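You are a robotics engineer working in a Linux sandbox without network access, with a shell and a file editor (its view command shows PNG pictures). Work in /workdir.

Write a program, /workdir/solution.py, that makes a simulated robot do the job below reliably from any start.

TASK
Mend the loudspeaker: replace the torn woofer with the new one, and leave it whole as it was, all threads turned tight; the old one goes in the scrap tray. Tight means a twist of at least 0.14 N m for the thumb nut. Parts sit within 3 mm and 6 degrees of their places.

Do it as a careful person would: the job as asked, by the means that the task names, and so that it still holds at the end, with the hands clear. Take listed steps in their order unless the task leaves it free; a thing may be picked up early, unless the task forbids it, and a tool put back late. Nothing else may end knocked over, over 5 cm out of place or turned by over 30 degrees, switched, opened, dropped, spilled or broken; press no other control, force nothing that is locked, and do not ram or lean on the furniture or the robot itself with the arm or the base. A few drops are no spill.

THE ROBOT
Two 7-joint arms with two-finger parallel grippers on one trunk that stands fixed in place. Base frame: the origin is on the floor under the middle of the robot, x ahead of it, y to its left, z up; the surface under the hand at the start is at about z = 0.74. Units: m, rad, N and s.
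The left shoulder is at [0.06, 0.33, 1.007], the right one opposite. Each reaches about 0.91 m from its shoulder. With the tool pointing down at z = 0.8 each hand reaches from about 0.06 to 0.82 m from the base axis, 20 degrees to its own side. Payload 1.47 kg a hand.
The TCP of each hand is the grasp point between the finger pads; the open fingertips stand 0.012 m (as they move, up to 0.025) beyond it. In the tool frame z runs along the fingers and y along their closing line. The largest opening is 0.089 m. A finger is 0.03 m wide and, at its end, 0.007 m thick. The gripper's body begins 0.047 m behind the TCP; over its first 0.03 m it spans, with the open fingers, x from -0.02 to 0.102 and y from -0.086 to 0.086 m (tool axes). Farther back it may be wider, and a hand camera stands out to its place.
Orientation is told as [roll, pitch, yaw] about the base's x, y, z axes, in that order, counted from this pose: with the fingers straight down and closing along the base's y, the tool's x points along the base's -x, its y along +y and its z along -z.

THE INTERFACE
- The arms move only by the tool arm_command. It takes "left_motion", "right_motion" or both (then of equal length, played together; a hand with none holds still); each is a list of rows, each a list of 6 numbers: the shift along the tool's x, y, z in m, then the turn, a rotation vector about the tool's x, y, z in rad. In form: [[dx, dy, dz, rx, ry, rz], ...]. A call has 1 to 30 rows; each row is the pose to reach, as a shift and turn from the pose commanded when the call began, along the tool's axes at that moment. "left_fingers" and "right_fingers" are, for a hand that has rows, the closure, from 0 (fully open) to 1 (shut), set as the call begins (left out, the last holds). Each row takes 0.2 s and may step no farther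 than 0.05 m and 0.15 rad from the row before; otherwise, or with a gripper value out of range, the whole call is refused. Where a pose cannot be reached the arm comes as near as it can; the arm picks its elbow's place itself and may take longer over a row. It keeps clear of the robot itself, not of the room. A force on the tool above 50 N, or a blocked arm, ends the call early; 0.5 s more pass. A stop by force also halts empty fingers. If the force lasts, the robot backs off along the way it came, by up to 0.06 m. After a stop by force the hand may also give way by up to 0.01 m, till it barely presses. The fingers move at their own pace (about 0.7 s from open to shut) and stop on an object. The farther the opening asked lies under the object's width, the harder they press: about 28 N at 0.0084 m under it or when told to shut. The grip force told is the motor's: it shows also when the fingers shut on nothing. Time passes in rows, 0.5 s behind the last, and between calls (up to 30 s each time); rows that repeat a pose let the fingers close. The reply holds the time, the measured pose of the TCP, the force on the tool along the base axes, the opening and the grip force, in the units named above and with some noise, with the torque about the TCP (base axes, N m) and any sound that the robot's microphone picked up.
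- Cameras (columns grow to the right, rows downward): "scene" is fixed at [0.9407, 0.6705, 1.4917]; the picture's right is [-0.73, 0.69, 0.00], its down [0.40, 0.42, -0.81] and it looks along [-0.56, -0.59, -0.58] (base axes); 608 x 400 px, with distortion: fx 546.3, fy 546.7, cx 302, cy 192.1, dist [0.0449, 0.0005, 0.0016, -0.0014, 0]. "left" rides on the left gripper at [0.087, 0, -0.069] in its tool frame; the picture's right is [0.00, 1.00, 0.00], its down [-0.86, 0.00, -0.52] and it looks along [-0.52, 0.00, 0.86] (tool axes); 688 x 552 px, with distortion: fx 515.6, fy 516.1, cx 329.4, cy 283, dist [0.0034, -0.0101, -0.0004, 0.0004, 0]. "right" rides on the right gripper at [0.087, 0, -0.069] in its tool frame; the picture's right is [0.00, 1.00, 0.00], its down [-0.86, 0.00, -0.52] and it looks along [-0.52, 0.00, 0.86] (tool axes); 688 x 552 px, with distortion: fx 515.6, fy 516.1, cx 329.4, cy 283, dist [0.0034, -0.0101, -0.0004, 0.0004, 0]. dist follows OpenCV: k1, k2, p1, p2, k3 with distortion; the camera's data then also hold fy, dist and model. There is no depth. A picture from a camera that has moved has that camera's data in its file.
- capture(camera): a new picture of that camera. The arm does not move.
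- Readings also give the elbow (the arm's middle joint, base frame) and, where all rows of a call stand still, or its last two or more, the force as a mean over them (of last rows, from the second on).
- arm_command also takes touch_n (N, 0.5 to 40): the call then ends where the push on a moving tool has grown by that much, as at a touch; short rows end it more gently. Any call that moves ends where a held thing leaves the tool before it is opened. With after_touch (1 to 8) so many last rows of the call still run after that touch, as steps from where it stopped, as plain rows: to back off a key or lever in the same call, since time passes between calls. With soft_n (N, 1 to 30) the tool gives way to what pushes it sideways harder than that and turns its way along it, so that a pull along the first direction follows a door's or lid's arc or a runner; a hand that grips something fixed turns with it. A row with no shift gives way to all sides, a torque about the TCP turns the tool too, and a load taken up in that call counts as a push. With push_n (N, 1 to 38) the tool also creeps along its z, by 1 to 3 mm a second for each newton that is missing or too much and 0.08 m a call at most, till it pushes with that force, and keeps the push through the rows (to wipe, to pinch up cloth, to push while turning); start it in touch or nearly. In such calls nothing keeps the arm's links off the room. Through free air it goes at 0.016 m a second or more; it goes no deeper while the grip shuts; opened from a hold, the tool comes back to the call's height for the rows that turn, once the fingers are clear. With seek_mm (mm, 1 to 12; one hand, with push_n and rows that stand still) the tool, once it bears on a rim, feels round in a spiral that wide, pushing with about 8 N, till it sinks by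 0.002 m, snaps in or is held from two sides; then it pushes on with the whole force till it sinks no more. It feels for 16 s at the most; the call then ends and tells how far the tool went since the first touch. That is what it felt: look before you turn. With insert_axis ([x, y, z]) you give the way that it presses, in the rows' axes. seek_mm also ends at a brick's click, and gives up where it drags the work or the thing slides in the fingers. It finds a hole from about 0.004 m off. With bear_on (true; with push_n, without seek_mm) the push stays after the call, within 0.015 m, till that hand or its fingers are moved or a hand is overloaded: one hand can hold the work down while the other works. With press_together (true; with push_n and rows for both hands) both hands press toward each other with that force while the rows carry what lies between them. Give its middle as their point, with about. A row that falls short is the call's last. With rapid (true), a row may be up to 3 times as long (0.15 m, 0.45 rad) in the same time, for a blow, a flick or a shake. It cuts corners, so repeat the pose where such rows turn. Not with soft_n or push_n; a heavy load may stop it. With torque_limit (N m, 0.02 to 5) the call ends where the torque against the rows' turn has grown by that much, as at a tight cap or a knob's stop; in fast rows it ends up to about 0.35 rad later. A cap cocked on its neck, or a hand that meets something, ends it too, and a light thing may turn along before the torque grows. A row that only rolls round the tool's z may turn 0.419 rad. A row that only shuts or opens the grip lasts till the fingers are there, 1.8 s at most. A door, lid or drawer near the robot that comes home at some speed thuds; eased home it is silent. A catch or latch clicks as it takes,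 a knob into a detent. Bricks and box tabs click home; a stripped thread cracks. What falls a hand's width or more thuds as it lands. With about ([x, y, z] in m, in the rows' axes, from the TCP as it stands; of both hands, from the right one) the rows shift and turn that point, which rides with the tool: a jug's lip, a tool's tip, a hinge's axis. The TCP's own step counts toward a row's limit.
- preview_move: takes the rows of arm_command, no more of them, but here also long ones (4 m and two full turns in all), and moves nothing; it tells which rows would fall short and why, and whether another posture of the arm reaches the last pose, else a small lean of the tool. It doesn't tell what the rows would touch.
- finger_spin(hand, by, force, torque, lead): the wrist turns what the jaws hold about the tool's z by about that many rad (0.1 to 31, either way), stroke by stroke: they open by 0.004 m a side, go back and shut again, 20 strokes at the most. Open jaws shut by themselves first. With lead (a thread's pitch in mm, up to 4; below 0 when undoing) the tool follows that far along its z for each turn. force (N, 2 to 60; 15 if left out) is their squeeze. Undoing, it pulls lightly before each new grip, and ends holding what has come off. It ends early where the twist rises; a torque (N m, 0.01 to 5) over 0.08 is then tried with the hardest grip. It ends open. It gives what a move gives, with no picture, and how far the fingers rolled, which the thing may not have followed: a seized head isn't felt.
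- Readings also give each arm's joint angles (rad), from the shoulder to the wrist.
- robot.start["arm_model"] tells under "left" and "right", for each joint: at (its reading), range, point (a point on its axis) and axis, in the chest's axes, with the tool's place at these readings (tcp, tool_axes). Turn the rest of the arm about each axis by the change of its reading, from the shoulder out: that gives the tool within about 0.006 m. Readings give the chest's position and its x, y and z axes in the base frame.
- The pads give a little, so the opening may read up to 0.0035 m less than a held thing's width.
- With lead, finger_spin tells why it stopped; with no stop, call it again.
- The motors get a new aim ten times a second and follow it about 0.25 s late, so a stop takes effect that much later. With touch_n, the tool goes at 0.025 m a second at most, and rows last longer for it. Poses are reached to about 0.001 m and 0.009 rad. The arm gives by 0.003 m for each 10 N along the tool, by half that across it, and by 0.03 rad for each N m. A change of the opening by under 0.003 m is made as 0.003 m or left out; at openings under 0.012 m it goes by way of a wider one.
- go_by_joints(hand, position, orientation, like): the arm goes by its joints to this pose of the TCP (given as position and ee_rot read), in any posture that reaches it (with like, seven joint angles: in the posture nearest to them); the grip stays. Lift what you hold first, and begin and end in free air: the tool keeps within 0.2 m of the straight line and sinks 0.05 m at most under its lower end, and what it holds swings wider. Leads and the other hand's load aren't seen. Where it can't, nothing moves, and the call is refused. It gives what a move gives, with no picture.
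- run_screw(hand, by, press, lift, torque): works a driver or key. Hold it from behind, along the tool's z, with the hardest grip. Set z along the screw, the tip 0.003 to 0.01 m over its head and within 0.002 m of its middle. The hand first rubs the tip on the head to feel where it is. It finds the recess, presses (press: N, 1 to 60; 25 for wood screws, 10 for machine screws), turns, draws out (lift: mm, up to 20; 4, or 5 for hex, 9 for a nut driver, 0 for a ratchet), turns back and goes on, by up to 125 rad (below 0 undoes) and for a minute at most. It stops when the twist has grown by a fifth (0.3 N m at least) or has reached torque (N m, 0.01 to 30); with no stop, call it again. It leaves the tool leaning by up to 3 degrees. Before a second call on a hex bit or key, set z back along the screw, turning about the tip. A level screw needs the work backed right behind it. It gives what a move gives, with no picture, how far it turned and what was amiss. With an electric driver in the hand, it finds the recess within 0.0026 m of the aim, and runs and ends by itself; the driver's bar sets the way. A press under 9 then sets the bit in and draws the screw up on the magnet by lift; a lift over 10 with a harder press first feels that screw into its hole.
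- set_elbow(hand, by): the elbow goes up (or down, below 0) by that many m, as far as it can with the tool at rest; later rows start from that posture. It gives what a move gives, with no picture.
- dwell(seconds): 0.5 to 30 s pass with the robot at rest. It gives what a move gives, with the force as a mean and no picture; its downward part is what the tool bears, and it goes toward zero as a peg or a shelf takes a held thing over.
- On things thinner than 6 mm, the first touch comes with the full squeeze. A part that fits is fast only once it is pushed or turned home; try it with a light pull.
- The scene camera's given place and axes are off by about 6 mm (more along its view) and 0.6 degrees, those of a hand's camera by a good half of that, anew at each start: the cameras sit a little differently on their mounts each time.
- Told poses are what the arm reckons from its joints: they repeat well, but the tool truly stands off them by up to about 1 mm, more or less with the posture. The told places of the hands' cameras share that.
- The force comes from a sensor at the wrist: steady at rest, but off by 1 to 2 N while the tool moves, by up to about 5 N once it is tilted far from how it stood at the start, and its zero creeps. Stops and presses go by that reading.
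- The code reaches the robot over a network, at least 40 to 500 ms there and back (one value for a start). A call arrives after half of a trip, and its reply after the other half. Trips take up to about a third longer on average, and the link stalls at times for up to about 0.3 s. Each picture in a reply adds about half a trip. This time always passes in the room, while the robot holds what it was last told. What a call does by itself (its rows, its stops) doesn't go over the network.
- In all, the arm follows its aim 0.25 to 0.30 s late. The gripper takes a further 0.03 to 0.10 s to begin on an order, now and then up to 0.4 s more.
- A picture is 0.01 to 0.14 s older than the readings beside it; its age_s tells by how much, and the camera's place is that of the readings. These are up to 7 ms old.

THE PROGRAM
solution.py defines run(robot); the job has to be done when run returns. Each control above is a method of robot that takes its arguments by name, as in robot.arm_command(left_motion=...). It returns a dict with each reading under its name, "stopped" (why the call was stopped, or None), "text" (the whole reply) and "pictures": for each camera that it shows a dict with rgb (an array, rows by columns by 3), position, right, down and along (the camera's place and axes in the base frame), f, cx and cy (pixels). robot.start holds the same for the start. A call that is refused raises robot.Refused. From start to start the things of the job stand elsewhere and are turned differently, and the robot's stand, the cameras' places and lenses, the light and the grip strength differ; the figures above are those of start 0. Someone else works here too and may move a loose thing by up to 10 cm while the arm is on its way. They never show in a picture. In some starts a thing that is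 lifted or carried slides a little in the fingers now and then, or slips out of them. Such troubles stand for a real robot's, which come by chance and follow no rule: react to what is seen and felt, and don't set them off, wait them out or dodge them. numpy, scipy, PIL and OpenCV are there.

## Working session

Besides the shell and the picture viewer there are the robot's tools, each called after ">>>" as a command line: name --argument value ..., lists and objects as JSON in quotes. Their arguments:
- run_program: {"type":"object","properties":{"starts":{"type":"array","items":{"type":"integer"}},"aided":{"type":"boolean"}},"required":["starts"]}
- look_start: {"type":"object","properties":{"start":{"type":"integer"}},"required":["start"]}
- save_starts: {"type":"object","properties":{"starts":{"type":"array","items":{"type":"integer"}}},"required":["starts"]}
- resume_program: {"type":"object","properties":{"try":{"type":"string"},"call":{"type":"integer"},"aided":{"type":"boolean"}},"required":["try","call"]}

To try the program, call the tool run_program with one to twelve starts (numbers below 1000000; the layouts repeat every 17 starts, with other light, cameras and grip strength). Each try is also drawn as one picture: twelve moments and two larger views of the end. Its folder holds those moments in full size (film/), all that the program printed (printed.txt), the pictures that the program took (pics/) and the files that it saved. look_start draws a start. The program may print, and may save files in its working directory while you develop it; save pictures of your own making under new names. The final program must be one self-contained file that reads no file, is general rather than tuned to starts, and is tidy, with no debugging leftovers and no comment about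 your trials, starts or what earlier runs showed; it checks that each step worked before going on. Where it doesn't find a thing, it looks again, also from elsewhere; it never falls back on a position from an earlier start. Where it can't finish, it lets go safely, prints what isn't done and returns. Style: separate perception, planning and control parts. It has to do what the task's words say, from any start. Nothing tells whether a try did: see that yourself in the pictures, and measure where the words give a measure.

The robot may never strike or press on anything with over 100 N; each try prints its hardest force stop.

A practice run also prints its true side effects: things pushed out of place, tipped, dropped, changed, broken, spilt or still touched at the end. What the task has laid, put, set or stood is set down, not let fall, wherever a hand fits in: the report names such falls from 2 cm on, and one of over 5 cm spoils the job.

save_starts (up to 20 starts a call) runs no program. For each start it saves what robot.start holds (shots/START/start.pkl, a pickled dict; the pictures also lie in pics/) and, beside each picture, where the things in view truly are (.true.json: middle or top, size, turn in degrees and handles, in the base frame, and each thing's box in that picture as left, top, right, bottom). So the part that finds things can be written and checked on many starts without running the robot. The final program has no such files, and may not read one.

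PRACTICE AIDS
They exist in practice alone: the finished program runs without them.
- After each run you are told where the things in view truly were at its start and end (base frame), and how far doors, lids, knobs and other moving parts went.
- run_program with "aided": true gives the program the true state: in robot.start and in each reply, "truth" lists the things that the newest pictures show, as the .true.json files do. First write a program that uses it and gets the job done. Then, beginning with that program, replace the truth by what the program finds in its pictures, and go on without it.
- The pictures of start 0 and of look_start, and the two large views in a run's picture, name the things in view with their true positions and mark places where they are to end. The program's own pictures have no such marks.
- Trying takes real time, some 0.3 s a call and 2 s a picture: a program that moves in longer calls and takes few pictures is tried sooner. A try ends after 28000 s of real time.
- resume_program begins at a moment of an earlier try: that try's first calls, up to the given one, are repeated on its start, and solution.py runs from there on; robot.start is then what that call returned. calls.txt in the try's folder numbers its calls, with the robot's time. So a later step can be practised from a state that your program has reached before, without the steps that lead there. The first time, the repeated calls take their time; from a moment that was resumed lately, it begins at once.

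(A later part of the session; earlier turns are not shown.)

View /workdir/runs/002_start0/film.png

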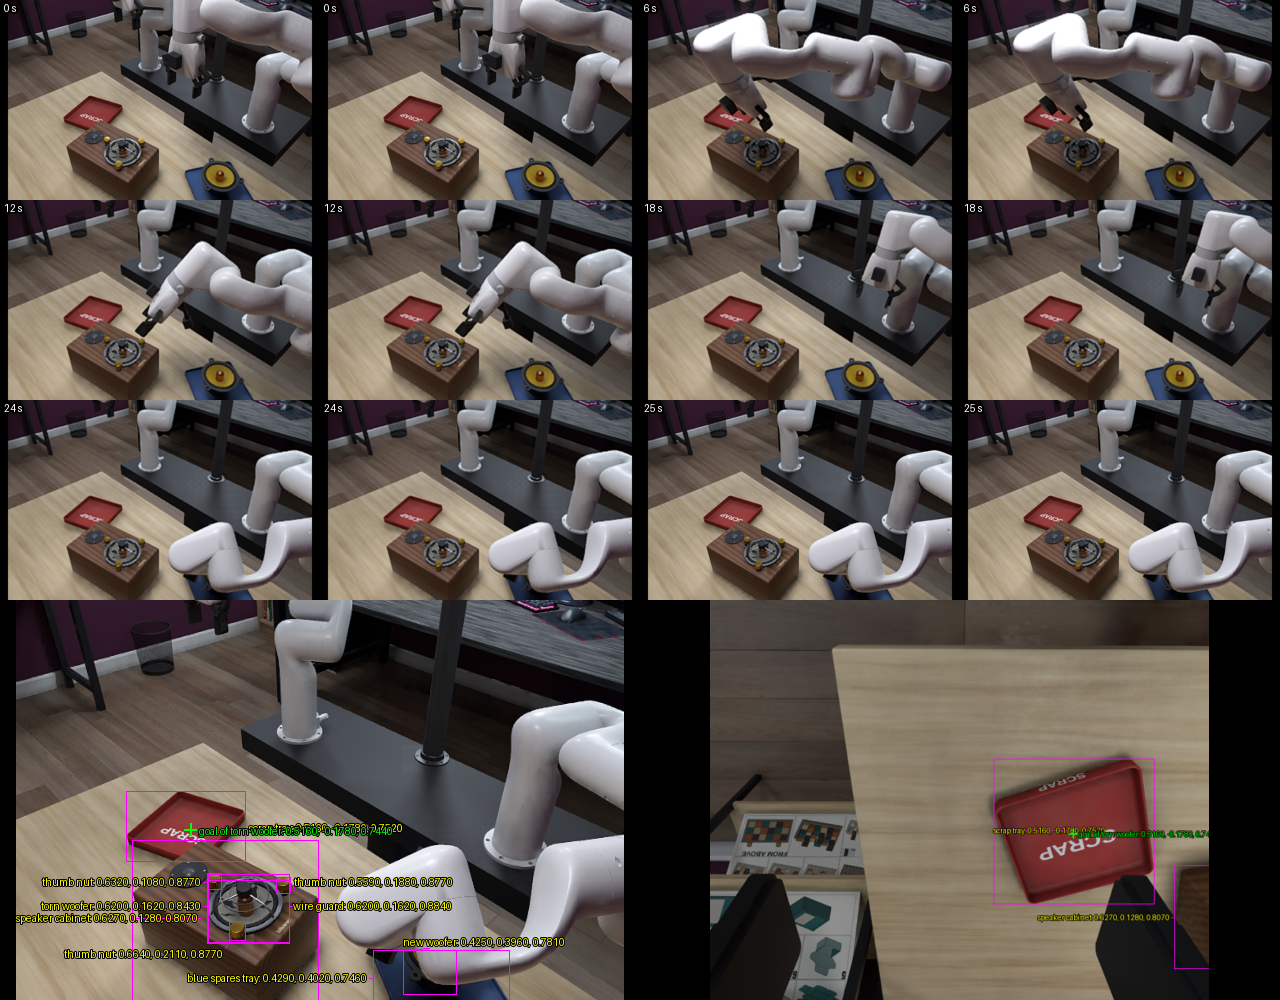

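```bash
cd /workdir; cat > mont.py <<'EOF'
import sys, cv2, numpy as np
out=sys.argv[1]; cols=int(sys.argv[2]); sc=float(sys.argv[3]); fs=sys.argv[4:]
ims=[]
for f in fs:
    im=cv2.imread(f); im=cv2.resize(im,None,fx=sc,fy=sc,interpolation=cv2.INTER_AREA if sc<1 else cv2.INTER_CUBIC)
    cv2.putText(im,'/'.join(f.split('/')[-3:]).replace('/pics','').replace('.png',''),(4,16),0,0.5,(0,255,255),1)
    ims.append(im)
H=max(i.shape[0] for i in ims); W=max(i.shape[1] for i in ims)
ims=[cv2.copyMakeBorder(i,0,H-i.shape[0],0,W-i.shape[1],0) for i in ims]
while len(ims)%cols: ims.append(ims[0]*0)
cv2.imwrite(out,np.vstack([np.hstack(ims[i:i+cols]) for i in range(0,len(ims),cols)]))
EOF
P=runs/002_start0/pics; python3 mont.py tmp/m.png 2 1.3 $P/006_left.png $P/008_left.png $P/010_left.png $P/013_left.png;  python3 mont.py tmp/m2.png 2 1.3 $P/003_left.png $P/020_left.png $P/022_left.png $P/025_left.png
```

```text
(no output)
```

View /workdir/tmp/m.png

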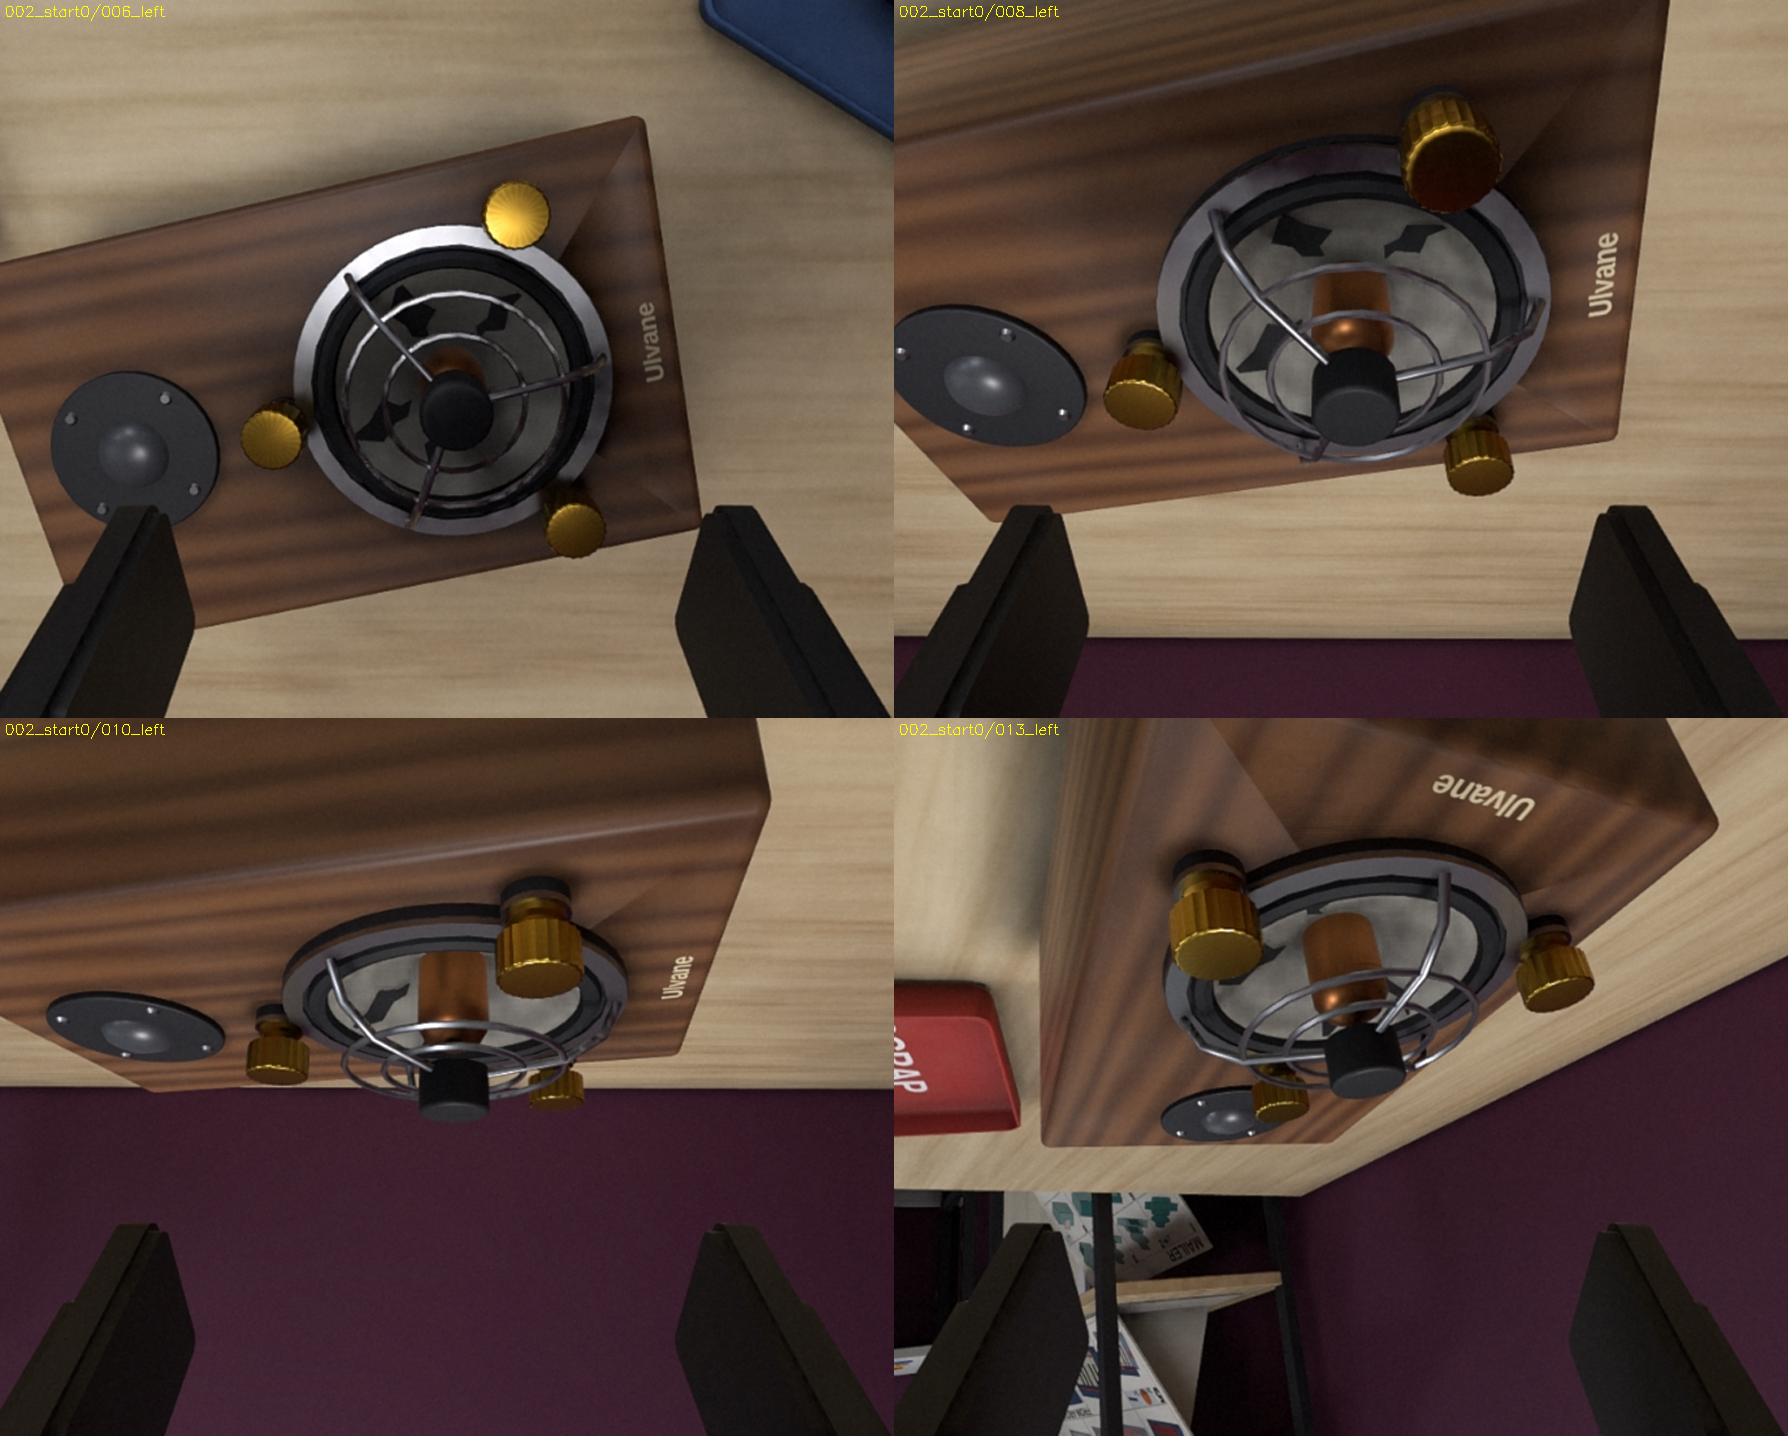

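View /workdir/tmp/m2.png

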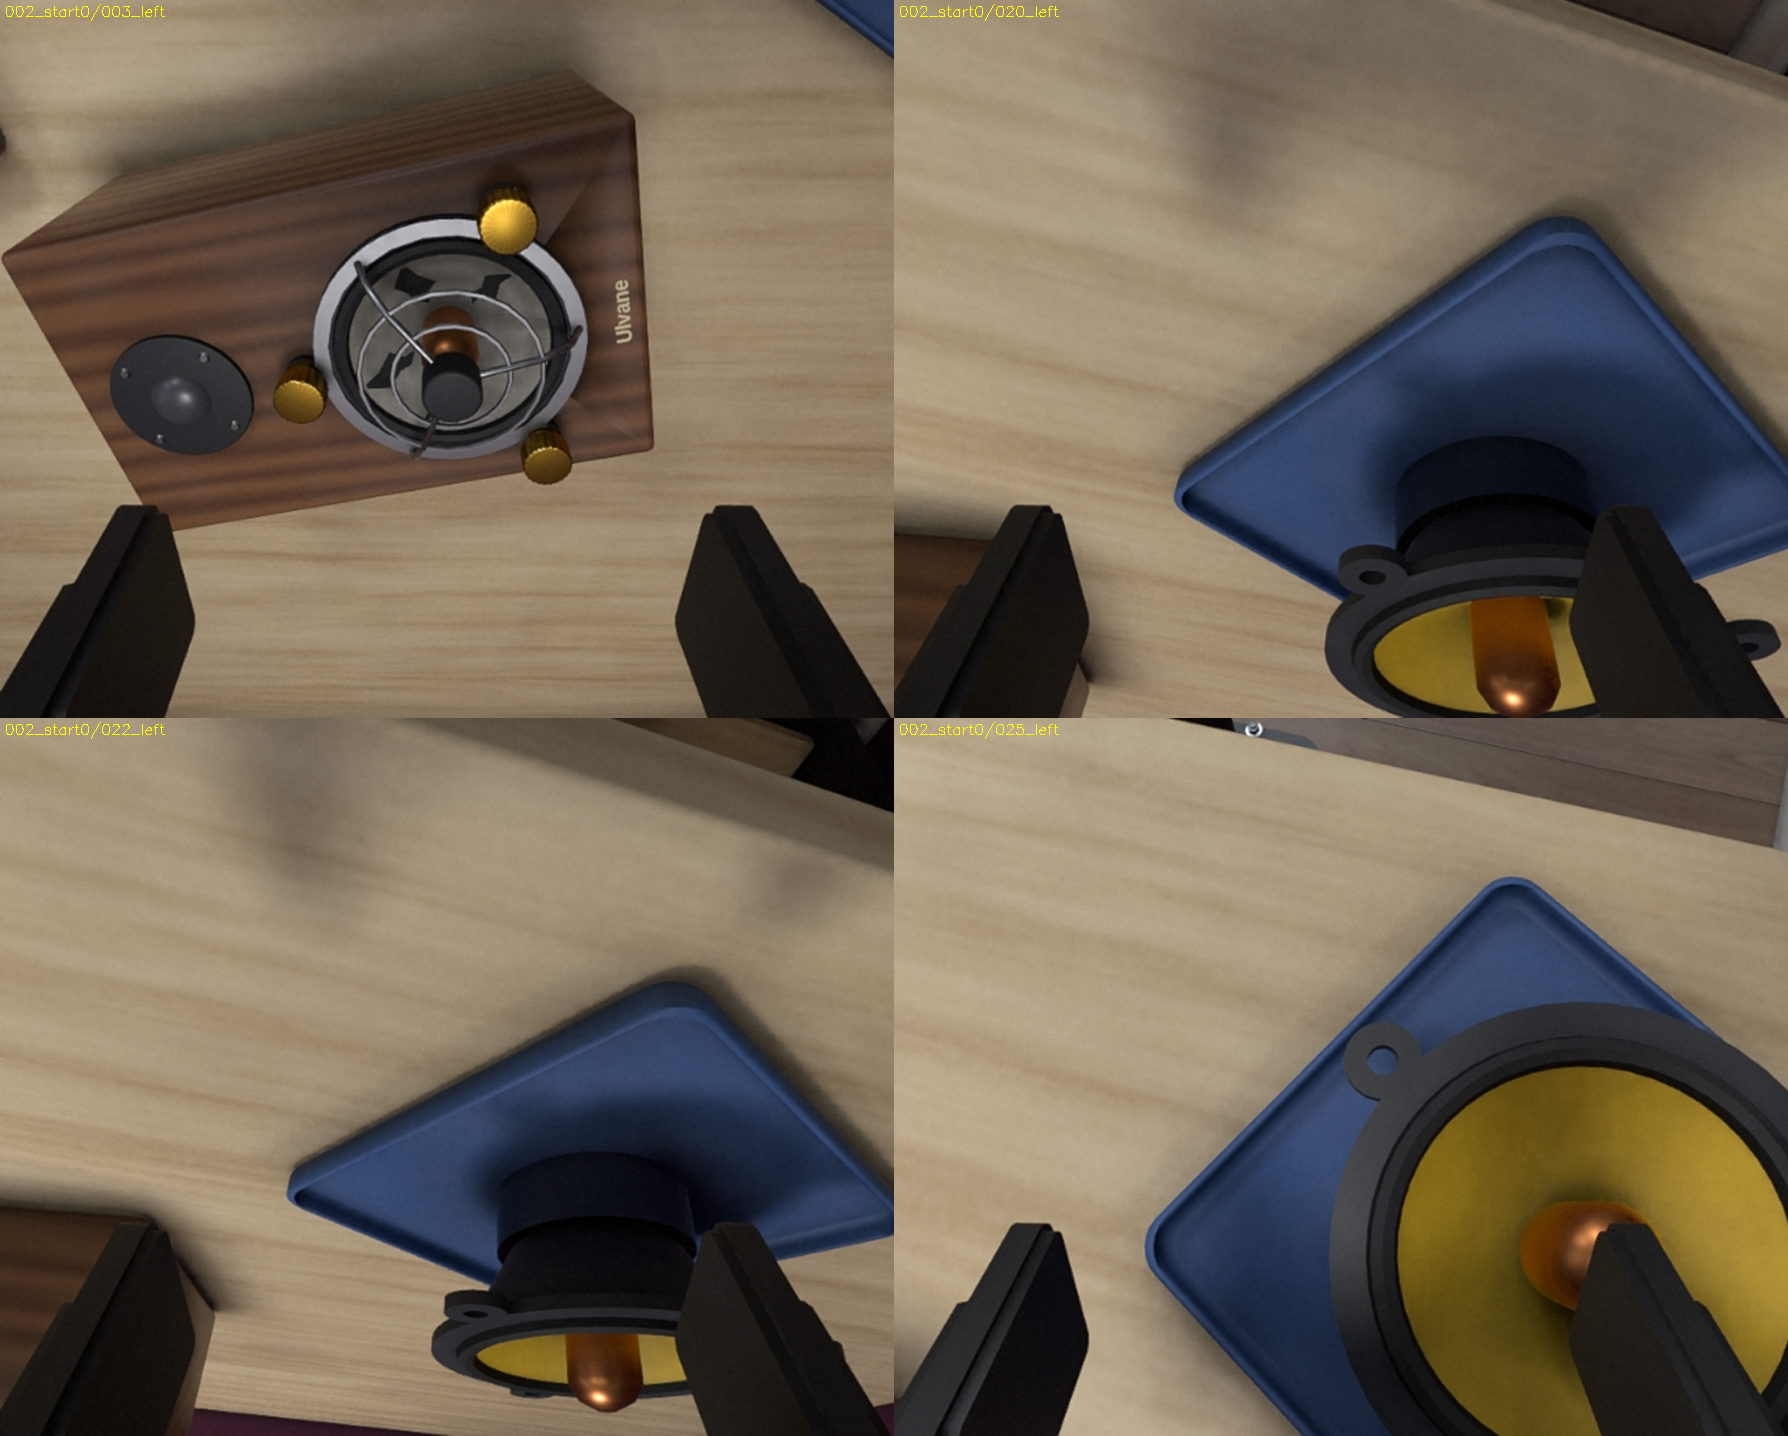

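```bash
cd /workdir; cat > base.py <<'EOF'
import numpy as np, pickle, time
from scipy.spatial.transform import Rotation as Rot
np.set_printoptions(precision=4, suppress=True, linewidth=200)
R0 = np.diag([-1.0, 1.0, -1.0])
def rpy(r, p, y):
    return Rot.from_euler('xyz', [r, p, y]).as_matrix() @ R0
class Arm:
    def __init__(s, robot, side):
        s.robot, s.side = robot, side
        s.take(robot.start)
    def take(s, r):
        s.r = r
        s.p = np.array(r[s.side+'_position']); s.R = rpy(*r[s.side+'_ee_rot'])
        s.f = np.array(r[s.side+'_contact_force']); s.m = np.array(r[s.side+'_moment'])
        s.w = r[s.side+'_grip_width']; s.q = r[s.side+'_joint angles']
        return r
    def rows(s, p, R, step=0.04, rstep=0.13):
        d = s.R.T @ (np.array(p) - s.p); rv = Rot.from_matrix(s.R.T @ R).as_rotvec()
        n = max(1, int(np.ceil(max(np.linalg.norm(d)/step, np.linalg.norm(rv)/rstep))))
        return [list(map(float, np.r_[d, rv]*(i+1)/n)) for i in range(n)]
    def cmd(s, rows, fingers=None, tag='cmd', **kw):
        a = {s.side+'_motion': rows}
        if fingers is not None: a[s.side+'_fingers'] = fingers
        r = s.take(s.robot.arm_command(**a, **kw))
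        s.show(tag)
        return r
    def move(s, p, R=None, fingers=None, step=0.04, hold=0, **kw):
        R = s.R if R is None else R
        rows = s.rows(p, R, step)
        rows += [rows[-1]]*hold
        return s.cmd(rows, fingers, 'move %s'%np.array(p), **kw)
    def grip(s, width):
        return s.cmd([[0]*6], float(np.clip(1-width/0.089,0,1)), 'grip')
    def call(s, name, **kw):
        r = s.take(getattr(s.robot, name)(**kw)); s.show(name); return r
    def show(s, tag):
        r = s.r
        extra = [l for l in r['text'].split('\n') if not l.startswith(('left_','right_','chest','clock','truth', 'left joints allow'))]
        print(tag, 't', r['clock'], 'p', s.p, r[s.side+'_ee_rot'], 'F', s.f, 'M', s.m, 'w', s.w, r[s.side+'_grip_force'], 'stop', r['stopped'], extra)
    def snap(s, name=None):
        r = s.robot.capture(camera=s.side)
        if name: pickle.dump(dict(r, state=s.r), open(name+'.pkl','wb'))
        return r
def truth(r, name):
    return [t for t in r['truth'] if t['name']==name and 'centre' in t]
def tr(r, name):
    print('   ', [(t['centre'], t['yaw'], t['tilt']) for t in truth(r, name)])
EOF
cat base.py > solution.py; cat >> solution.py <<'EOF'
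def run(robot):
    L = Arm(robot,'left'); Rr = Arm(robot,'right')
    Rr.move([0.25,-0.45,1.1], rpy(0,0,0))
    nuts = np.array([t['centre'] for t in truth(robot.start,'thumb nut')])
    c = nuts.mean(0)
    L.call('go_by_joints', hand='left', position=[0.45,0.2,1.05], orientation=[0,0,3.1], like=[0.3,-0.2,0,1.5,0,1.6,0])
    print(L.q, L.r['text'], L.r.keys())
    for k, y in enumerate([3.1, 1.6, 3.1, -1.6, -3.1]):
        L.move([c[0],c[1],0.98], rpy(0,0,y)); L.move([c[0],c[1],0.98], rpy(0,0,y)); print(L.q)
        L.snap('cal%d'%k)
    n = nuts[2]
    R = rpy(0,0,3.1)
    L.move([n[0],n[1],0.93], R, fingers=1-0.034/0.089); L.move([n[0],n[1],0.93], R)
    L.snap('above')
    L.move([n[0],n[1],0.9], R, touch_n=5)
    L.snap('at')
    L.grip(0.015)
    L.snap('gripped')
    for i in range(4):
        r = L.call('finger_spin', hand='left', by=-6.28, lead=-1.0, force=30)
        print(r.keys())
        tr(L.snap(), 'thumb nut')
        if L.w < 0.026: break
EOF
```

```text
(no output)
```

>>> run_program --starts '[0]' --aided true

```text
start 0: the program ran to its end; ended at 207 s after 32 calls; force stops 0; side effects: none; picture: runs/003_start0/film.png
truly, at the start (base frame, m): speaker cabinet middle [0.627, 0.128, 0.807], turned -78.0 degrees; new woofer middle [0.425, 0.396, 0.781], turned -119.0 degrees; wire guard middle [0.62, 0.162, 0.884], turned -78.0 degrees; thumb nut middle [0.632, 0.108, 0.877], turned -78.0 degrees; thumb nut middle [0.664, 0.211, 0.877], turned -78.0 degrees; thumb nut middle [0.559, 0.188, 0.877], turned -78.0 degrees; torn woofer middle [0.62, 0.162, 0.843], turned -78.0 degrees; scrap tray top [0.516, -0.178, 0.744], turned -69.0 degrees; blue spares tray middle [0.429, 0.402, 0.746], turned -119.0 degrees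; scrap tray middle [0.516, -0.178, 0.752], turned -69.0 degrees
truly, at the end (base frame, m): speaker cabinet middle [0.627, 0.128, 0.807], turned -77.0 degrees; new woofer middle [0.425, 0.396, 0.781], turned -119.0 degrees; wire guard middle [0.619, 0.162, 0.884], turned -77.0 degrees; thumb nut middle [0.631, 0.108, 0.877], turned -77.0 degrees; thumb nut middle [0.663, 0.211, 0.877], turned -77.0 degrees; thumb nut middle [0.558, 0.187, 0.881], turned -77.0 degrees; torn woofer middle [0.619, 0.162, 0.843], turned -77.0 degrees; scrap tray top [0.516, -0.178, 0.744], turned -69.0 degrees; blue spares tray middle [0.429, 0.402, 0.746], turned -119.0 degrees; scrap tray middle [0.516, -0.178, 0.752], turned -69.0 degrees
'right_mean force', 'right_moment', 'right_grip_width', 'right_grip_force', 'right_joint angles', 'right_elbow', 'chest position', 'chest axes', 'fingers rolled', 'strokes', 'truth', 'pictures'])
    [([0.631, 0.108, 0.877], -77.0, 0), ([0.663, 0.211, 0.877], -77.0, 0), ([0.558, 0.187, 0.878], -77.0, 0)]
finger_spin t 133.6 p [0.5581 0.1869 0.9046] [-0.003, 0.007, 3.063] F [0.1 0.1 0.3] M [ 0.    0.   -0.01] w 0.0316 0.0 stop None ['fingers rolled: -6.283', 'strokes: 4']
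dict_keys(['stopped', 'text', 'clock', 'left_position', 'left_ee_rot', 'left_contact_force', 'left_mean force', 'left_moment', 'left_grip_width', 'left_grip_force', 'left_joint angles', 'left_elbow', 'right_position', 'right_ee_rot', 'right_contact_force', 'right_mean force', 'right_moment', 'right_grip_width', 'right_grip_force', 'right_joint angles', 'right_elbow', 'chest position', 'chest axes', 'fingers rolled', 'strokes', 'truth', 'pictures'])
    [([0.631, 0.108, 0.877], -77.0, 0), ([0.663, 0.211, 0.877], -77.0, 0), ([0.558, 0.187, 0.879], -75.0, 0)]
finger_spin t 170.4 p [0.5579 0.1868 0.9062] [-0.002, 0.005, 3.061] F [0.2 0.1 0.3] M [0.   0.02 0.  ] w 0.0316 0.1 stop None ['fingers rolled: -6.283', 'strokes: 4']
dict_keys(['stopped', 'text', 'clock', 'left_position', 'left_ee_rot', 'left_contact_force', 'left_mean force', 'left_moment', 'left_grip_width', 'left_grip_force', 'left_joint angles', 'left_elbow', 'right_position', 'right_ee_rot', 'right_contact_force', 'right_mean force', 'right_moment', 'right_grip_width', 'right_grip_force', 'right_joint angles', 'right_elbow', 'chest position', 'chest axes', 'fingers rolled', 'strokes', 'truth', 'pictures'])
    [([0.631, 0.108, 0.877], -77.0, 0), ([0.663, 0.211, 0.877], -77.0, 0), ([0.558, 0.187, 0.88], -76.0, 0)]
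finger_spin t 206.7 p [0.5577 0.187  0.9082] [-0.002, 0.01, 3.054] F [0.2 0.2 0.2] M [-0.02  0.01 -0.01] w 0.0316 0.0 stop None ['fingers rolled: -6.283', 'strokes: 4']
dict_keys(['stopped', 'text', 'clock', 'left_position', 'left_ee_rot', 'left_contact_force', 'left_mean force', 'left_moment', 'left_grip_width', 'left_grip_force', 'left_joint angles', 'left_elbow', 'right_position', 'right_ee_rot', 'right_contact_force', 'right_mean force', 'right_moment', 'right_grip_width', 'right_grip_force', 'right_joint angles', 'right_elbow', 'chest position', 'chest axes', 'fingers rolled', 'strokes', 'truth', 'pictures'])
    [([0.631, 0.108, 0.877], -77.0, 0), ([0.663, 0.211, 0.877], -77.0, 0), ([0.558, 0.187, 0.881], -77.0, 0)]
```

```bash
cd /workdir; grep -v dict_keys runs/003_start0/printed.txt | cut -c1-260; ls runs/003_start0/pics/*left.png
```

```text
move [ 0.25 -0.45  1.1 ] t 3.0 p [ 0.2494 -0.45    1.099 ] [0.002, 0.0, 0.0] F [-0.2  0.   0.2] M [ 0.   -0.01  0.01] w 0.0888 0.0 stop None ["right joints allow a turn about the tool's z of: [6.283, -1.222]"]
go_by_joints t 6.5 p [0.4502 0.1999 1.0498] [0.004, -0.004, 3.101] F [ 0.2 -0.2  0. ] M [ 0.03  0.03 -0.01] w 0.0888 0.0 stop None []
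[0.283, -0.229, 0.033, 2.044, 0.012, 1.33, 0.272] clock: 6.5
left_position: [0.4502, 0.1999, 1.0498]
left_ee_rot: [0.004, -0.004, 3.101]
left_contact_force: [0.2, -0.2, 0.0]
left_moment: [0.03, 0.03, -0.01]
left_grip_width: 0.0888
left_grip_force: 0.0
left_joint angles: [0.283, -0.229, 0.033, 2.044, 0.012, 1.33, 0.272]
left_elbow: [0.045, 0.3327, 1.3039]
right_position: [0.2496, -0.4498, 1.0991]
right_ee_rot: [-0.002, 0.0, 0.0]
right_contact_force: [-0.1, -0.1, 0.3]
right_moment: [0.03, -0.01, 0.0]
right_grip_width: 0.0888
right_grip_force: 0.0
right_joint angles: [0.792, -1.234, -0.536, 2.271, -0.559, 1.99, -2.793]
right_elbow: [-0.105, -0.535, 1.146]
chest position: [-0.0002, -0.0001, 1.007]
move [0.6183 0.169  0.98  ] t 8.9 p [0.6184 0.1691 0.9816] [0.0, 0.005, 3.1] F [-0.1 -0.1  0.1] M [ 0.02 -0.02 -0.02] w 0.0888 0.1 stop None []
move [0.6183 0.169  0.98  ] t 9.8 p [0.6185 0.1689 0.9805] [-0.005, -0.002, 3.1] F [-0.1 -0.3  0.1] M [ 0.05 -0.03  0.  ] w 0.0888 0.1 stop None []
[0.265, 0.375, 0.023, 1.511, -0.014, 1.258, 0.248]
move [0.6183 0.169  0.98  ] t 13.1 p [0.6181 0.1696 0.9794] [0.0, 0.0, 1.6] F [-0.2 -0.3  0.2] M [ 0.06 -0.03  0.  ] w 0.0888 0.0 stop None []
move [0.6183 0.169  0.98  ] t 14.8 p [0.6188 0.1688 0.9791] [0.0, 0.0, 1.599] F [ 0.4 -0.4 -0.1] M [ 0.07  0.07 -0.02] w 0.0888 0.0 stop None []
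[0.099, 0.382, 0.223, 1.517, -0.087, 1.253, -1.206]
move [0.6183 0.169  0.98  ] t 18.1 p [0.6177 0.1693 0.9803] [0.003, 0.0, 3.098] F [ 0.1 -0.2 -0.4] M [ 0.06  0.02 -0.01] w 0.0888 0.0 stop None []
move [0.6183 0.169  0.98  ] t 19.0 p [0.6182 0.1686 0.9801] [0.003, 0.002, 3.096] F [-0.1 -0.2 -0.1] M [ 0.04 -0.01 -0.01] w 0.0888 0.1 stop None []
[0.253, 0.372, 0.031, 1.518, -0.009, 1.25, 0.241]
move [0.6183 0.169  0.98  ] t 22.5 p [0.618  0.1691 0.9796] [-0.002, 0.003, -1.597] F [-0.1 -0.3  0.1] M [ 0.06 -0.01 -0.01] w 0.0888 0.0 stop None []
move [0.6183 0.169  0.98  ] t 23.4 p [0.6189 0.1685 0.9796] [-0.002, 0.003, -1.595] F [ 0.  -0.1  0.1] M [ 0.02 -0.01 -0.01] w 0.0888 0.0 stop None []
[0.421, 0.382, -0.173, 1.51, 0.065, 1.258, 1.785]
move [0.6183 0.169  0.98  ] t 26.6 p [0.6176 0.1692 0.9809] [-0.002, 0.005, -3.103] F [ 0.  -0.2  0.1] M [ 0.04 -0.01 -0.01] w 0.0888 0.1 stop None []
move [0.6183 0.169  0.98  ] t 27.5 p [0.6187 0.1687 0.9795] [0.005, -0.002, -3.102] F [0.  0.  0.2] M [ 0.01 -0.01 -0.01] w 0.0888 0.0 stop None []
[0.255, 0.375, 0.03, 1.515, -0.005, 1.251, 0.325]
move [0.559 0.188 0.93 ] t 29.3 p [0.559  0.1885 0.9305] [-0.002, 0.002, 3.102] F [ 0.2 -0.1  0.2] M [ 0.02  0.03 -0.02] w 0.0344 0.0 stop None []
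move [0.559 0.188 0.93 ] t 30.2 p [0.5589 0.1884 0.9296] [-0.002, 0.002, 3.102] F [ 0.1 -0.2  0.1] M [ 0.04  0.01 -0.01] w 0.0344 0.2 stop None []
move [0.559 0.188 0.9  ] t 32.3 p [0.5592 0.1877 0.9   ] [0.003, -0.006, 3.103] F [ 0.1 -0.1  0.2] M [ 0.03  0.   -0.02] w 0.0344 0.0 stop None []
grip t 34.3 p [0.5593 0.1881 0.9003] [0.002, -0.004, 3.103] F [2.4 1.3 0. ] M [ 0.08 -0.01 -0.04] w 0.0208 17.0 stop None []
finger_spin t 96.6 p [0.5573 0.187  0.9027] [-0.005, 0.012, 3.07] F [ 0.1 -0.2  0. ] M [ 0.02  0.01 -0.01] w 0.0888 0.0 stop None ['fingers rolled: -6.283', 'strokes: 4']
    [([0.631, 0.108, 0.877], -77.0, 0), ([0.663, 0.211, 0.877], -77.0, 0), ([0.558, 0.187, 0.878], -77.0, 0)]
finger_spin t 133.6 p [0.5581 0.1869 0.9046] [-0.003, 0.007, 3.063] F [0.1 0.1 0.3] M [ 0.    0.   -0.01] w 0.0316 0.0 stop None ['fingers rolled: -6.283', 'strokes: 4']
    [([0.631, 0.108, 0.877], -77.0, 0), ([0.663, 0.211, 0.877], -77.0, 0), ([0.558, 0.187, 0.879], -75.0, 0)]
finger_spin t 170.4 p [0.5579 0.1868 0.9062] [-0.002, 0.005, 3.061] F [0.2 0.1 0.3] M [0.   0.02 0.  ] w 0.0316 0.1 stop None ['fingers rolled: -6.283', 'strokes: 4']
    [([0.631, 0.108, 0.877], -77.0, 0), ([0.663, 0.211, 0.877], -77.0, 0), ([0.558, 0.187, 0.88], -76.0, 0)]
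finger_spin t 206.7 p [0.5577 0.187  0.9082] [-0.002, 0.01, 3.054] F [0.2 0.2 0.2] M [-0.02  0.01 -0.01] w 0.0316 0.0 stop None ['fingers rolled: -6.283', 'strokes: 4']
    [([0.631, 0.108, 0.877], -77.0, 0), ([0.663, 0.211, 0.877], -77.0, 0), ([0.558, 0.187, 0.881], -77.0, 0)]
runs/003_start0/pics/000_left.png
runs/003_start0/pics/006_left.png
runs/003_start0/pics/010_left.png
runs/003_start0/pics/014_left.png
runs/003_start0/pics/017_left.png
runs/003_start0/pics/021_left.png
runs/003_start0/pics/024_left.png
runs/003_start0/pics/027_left.png
runs/003_start0/pics/029_left.png
runs/003_start0/pics/032_left.png
runs/003_start0/pics/035_left.png
runs/003_start0/pics/038_left.png
runs/003_start0/pics/041_left.png
```

```bash
cd /workdir; P=runs/003_start0/pics; python3 mont.py tmp/m.png 3 0.9 $P/006_left.png $P/010_left.png $P/017_left.png $P/024_left.png $P/029_left.png $P/041_left.png
```

```text
(no output)
```

View /workdir/tmp/m.png

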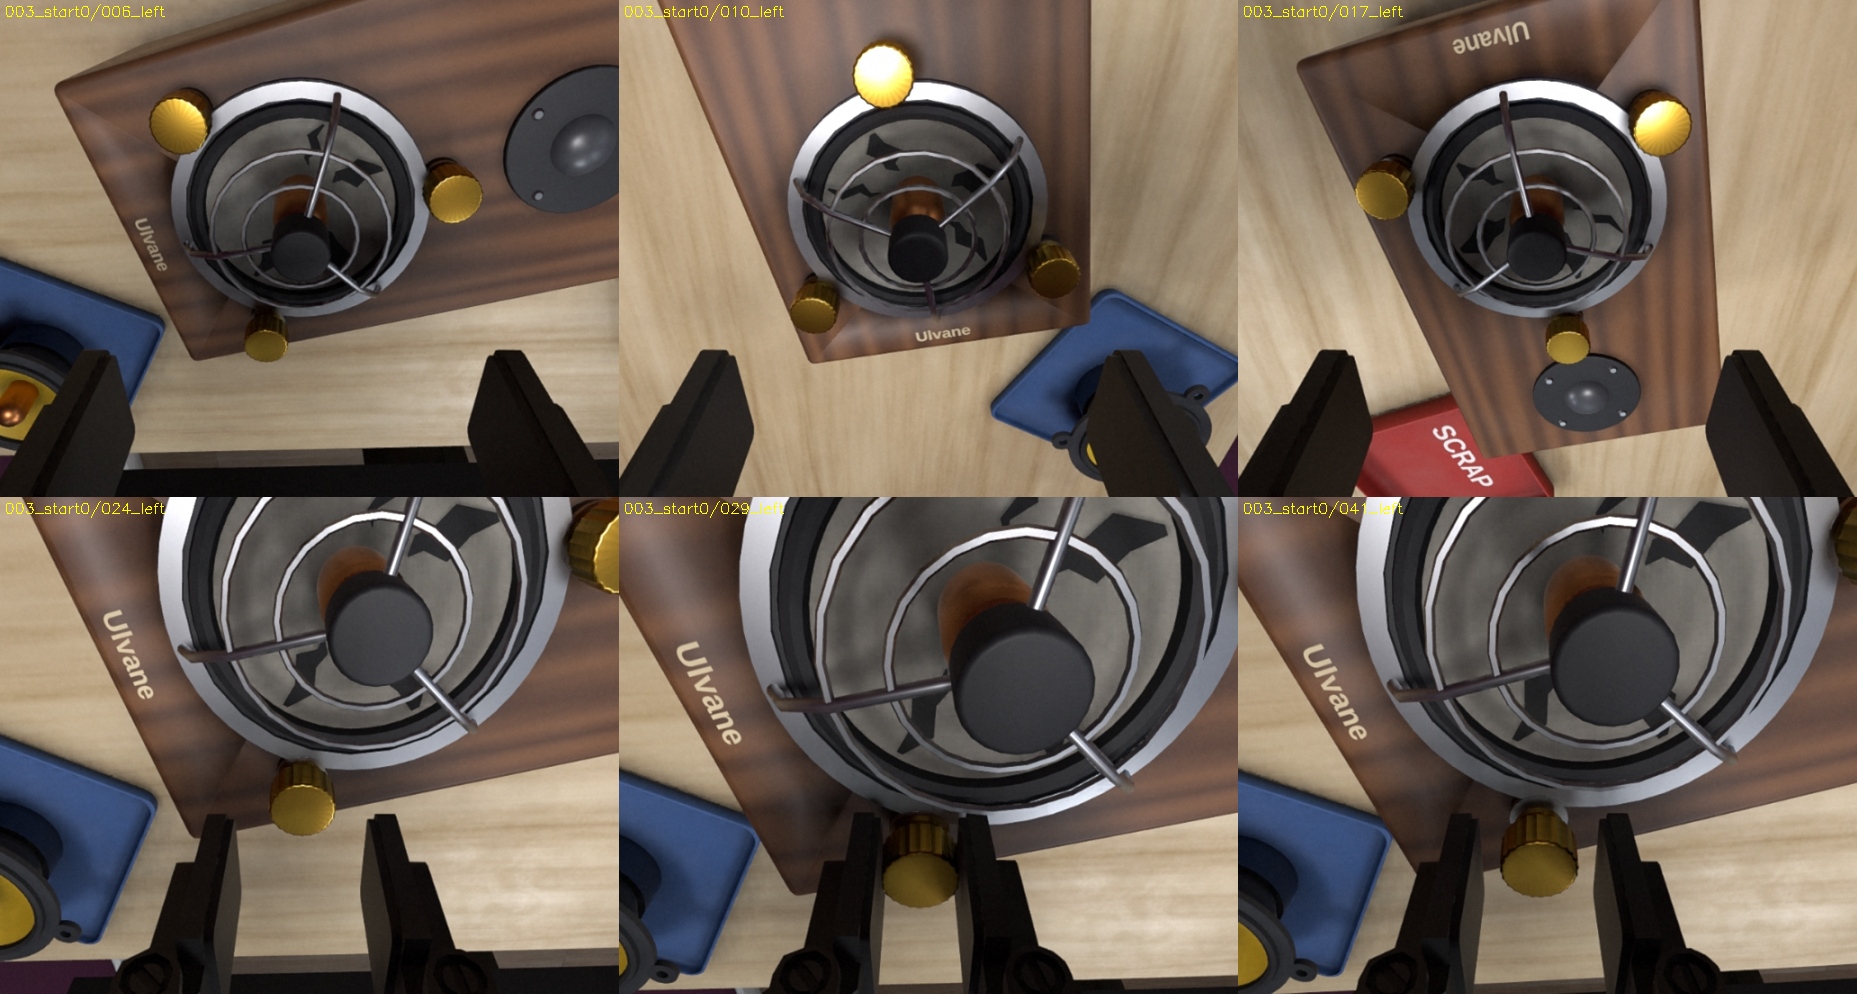

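```bash
cd /workdir; cat base.py > solution.py; cat >> solution.py <<'EOF'
def run(robot):
    L = Arm(robot,'left')
    r = L.snap(); 
    nuts = np.array([t['centre'] for t in truth(r,'thumb nut')])
    n = nuts[2]
    R = rpy(0,0,3.1)
    L.move([n[0],n[1],n[2]+0.023], R)
    L.move([n[0],n[1],n[2]+0.023], R)
    r = L.call('finger_spin', hand='left', by=-31, lead=-1.0, force=30)
    print(r['text'])
    tr(L.snap(), 'thumb nut')
    L.move(L.p+[0,0,0.02], R, touch_n=5)
    tr(L.snap(), 'thumb nut')
    L.move(L.p+[0,0,0.03], R)
    tr(L.snap(), 'thumb nut')
    L.move(L.p+[-0.04,0,0.0], R)
    tr(L.snap(), 'thumb nut')
EOF
tail -3 runs/003_start0/calls.txt
```

```text
30 170.5 s capture
31 206.7 s finger_spin
32 206.8 s capture
```

>>> resume_program --try "003_start0" --call 31 --aided true

```text
start 0: the program ran to its end; ended at 279 s after 11 calls; force stops 0; side effects: spk nut is still touched; picture: runs/004_start0/film.png
truly, at the start (base frame, m): speaker cabinet middle [0.627, 0.128, 0.807], turned -78.0 degrees; new woofer middle [0.425, 0.396, 0.781], turned -119.0 degrees; wire guard middle [0.62, 0.162, 0.884], turned -78.0 degrees; thumb nut middle [0.632, 0.108, 0.877], turned -78.0 degrees; thumb nut middle [0.664, 0.211, 0.877], turned -78.0 degrees; thumb nut middle [0.559, 0.188, 0.877], turned -78.0 degrees; torn woofer middle [0.62, 0.162, 0.843], turned -78.0 degrees; scrap tray top [0.516, -0.178, 0.744], turned -69.0 degrees; blue spares tray middle [0.429, 0.402, 0.746], turned -119.0 degrees; scrap tray middle [0.516, -0.178, 0.752], turned -69.0 degrees
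truly, at the end (base frame, m): speaker cabinet middle [0.627, 0.128, 0.807], turned -77.0 degrees; new woofer middle [0.425, 0.396, 0.781], turned -119.0 degrees; wire guard middle [0.619, 0.162, 0.884], turned -77.0 degrees; thumb nut middle [0.631, 0.108, 0.877], turned -77.0 degrees; thumb nut middle [0.663, 0.211, 0.877], turned -77.0 degrees; thumb nut middle [0.517, 0.187, 0.939], turned -76.0 degrees; torn woofer middle [0.619, 0.162, 0.843], turned -77.0 degrees; scrap tray top [0.516, -0.178, 0.744], turned -69.0 degrees; blue spares tray middle [0.429, 0.402, 0.746], turned -119.0 degrees; scrap tray middle [0.516, -0.178, 0.752], turned -69.0 degrees
move [0.558 0.187 0.904] t 208.0 p [0.5583 0.1868 0.9035] [0.0, -0.001, 3.096] F [0.3 0.  0.2] M [ 0.    0.03 -0.01] w 0.0316 0.1 stop None []
move [0.558 0.187 0.904] t 208.9 p [0.5583 0.1866 0.9047] [0.0, 0.0, 3.105] F [0.3 0.1 0.1] M [-0.01  0.04 -0.01] w 0.0316 0.0 stop None []
finger_spin t 271.6 p [0.5574 0.1877 0.9128] [0.009, -0.005, -0.738] F [ 0.3  0.2 -0.3] M [-0.04  0.04 -0.01] w 0.0208 28.1 stop it has come off its thread and is still held ['fingers rolled: -15.01', 'strokes: 6', 'stopped: it has come off its thread and is still held']
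clock: 271.6
left_position: [0.5574, 0.1877, 0.9128]
left_ee_rot: [0.009, -0.005, -0.738]
left_contact_force: [0.3, 0.2, -0.3]
left_moment: [-0.04, 0.04, -0.01]
left_grip_width: 0.0208
left_grip_force: 28.1
left_joint angles: [0.394, 0.206, -0.12, 1.951, 0.023, 0.977, 2.667]
left_elbow: [0.165, 0.2929, 1.2831]
right_position: [0.2495, -0.4497, 1.0993]
right_ee_rot: [-0.002, 0.0, 0.0]
right_contact_force: [0.7, -0.1, -0.2]
right_moment: [0.02, 0.12, -0.01]
right_grip_width: 0.0888
right_grip_force: 0.0
right_joint angles: [0.792, -1.234, -0.536, 2.271, -0.557, 1.99, -2.793]
right_elbow: [-0.1049, -0.5351, 1.1459]
chest position: [-0.0002, -0.0001, 1.007]
chest axes: [[1.0, 0.0, 0.0], [0.0, 1.0, 0.0], [0.0, 0.0, 1.0]]
fingers rolled: -15.01
strokes: 6
stopped: it has come off its thread and is still held
    [([0.631, 0.108, 0.877], -77.0, 0), ([0.663, 0.211, 0.877], -77.0, 0), ([0.558, 0.188, 0.889], 64.0, 0)]
move [0.5574 0.1877 0.9328] t 276.2 p [0.557  0.1875 0.9323] [0.003, -0.002, 3.103] F [ 0.1 -0.1 -0.8] M [ 0.01  0.02 -0.01] w 0.0208 28.5 stop None []
    [([0.631, 0.108, 0.877], -77.0, 0), ([0.663, 0.211, 0.877], -77.0, 0), ([0.557, 0.187, 0.909], -75.0, 0)]
move [0.557  0.1875 0.9623] t 277.4 p [0.5566 0.1872 0.9618] [-0.004, 0.003, 3.096] F [ 0.5  0.2 -0.6] M [-0.03  0.07  0.  ] w 0.0208 27.8 stop None []
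    [([0.631, 0.108, 0.877], -77.0, 0), ([0.663, 0.211, 0.877], -77.0, 0), ([0.557, 0.187, 0.939], -76.0, 1)]
move [0.5166 0.1872 0.9618] t 278.7 p [0.517  0.1874 0.9624] [0.003, -0.002, 3.098] F [ 0.1  0.2 -0.2] M [-0.03  0.04 -0.02] w 0.0208 27.8 stop None []
    [([0.631, 0.108, 0.877], -77.0, 0), ([0.663, 0.211, 0.877], -77.0, 0), ([0.517, 0.187, 0.939], -76.0, 0)]
```

```bash
cd /workdir; P=runs/004_start0/pics; ls $P; python3 mont.py tmp/m.png 2 1.2 $(ls $P/*left.png | tail -4)
```

```text
042_left.json
042_left.png
047_left.json
047_left.png
049_left.json
049_left.png
051_left.json
051_left.png
053_left.json
053_left.png
```

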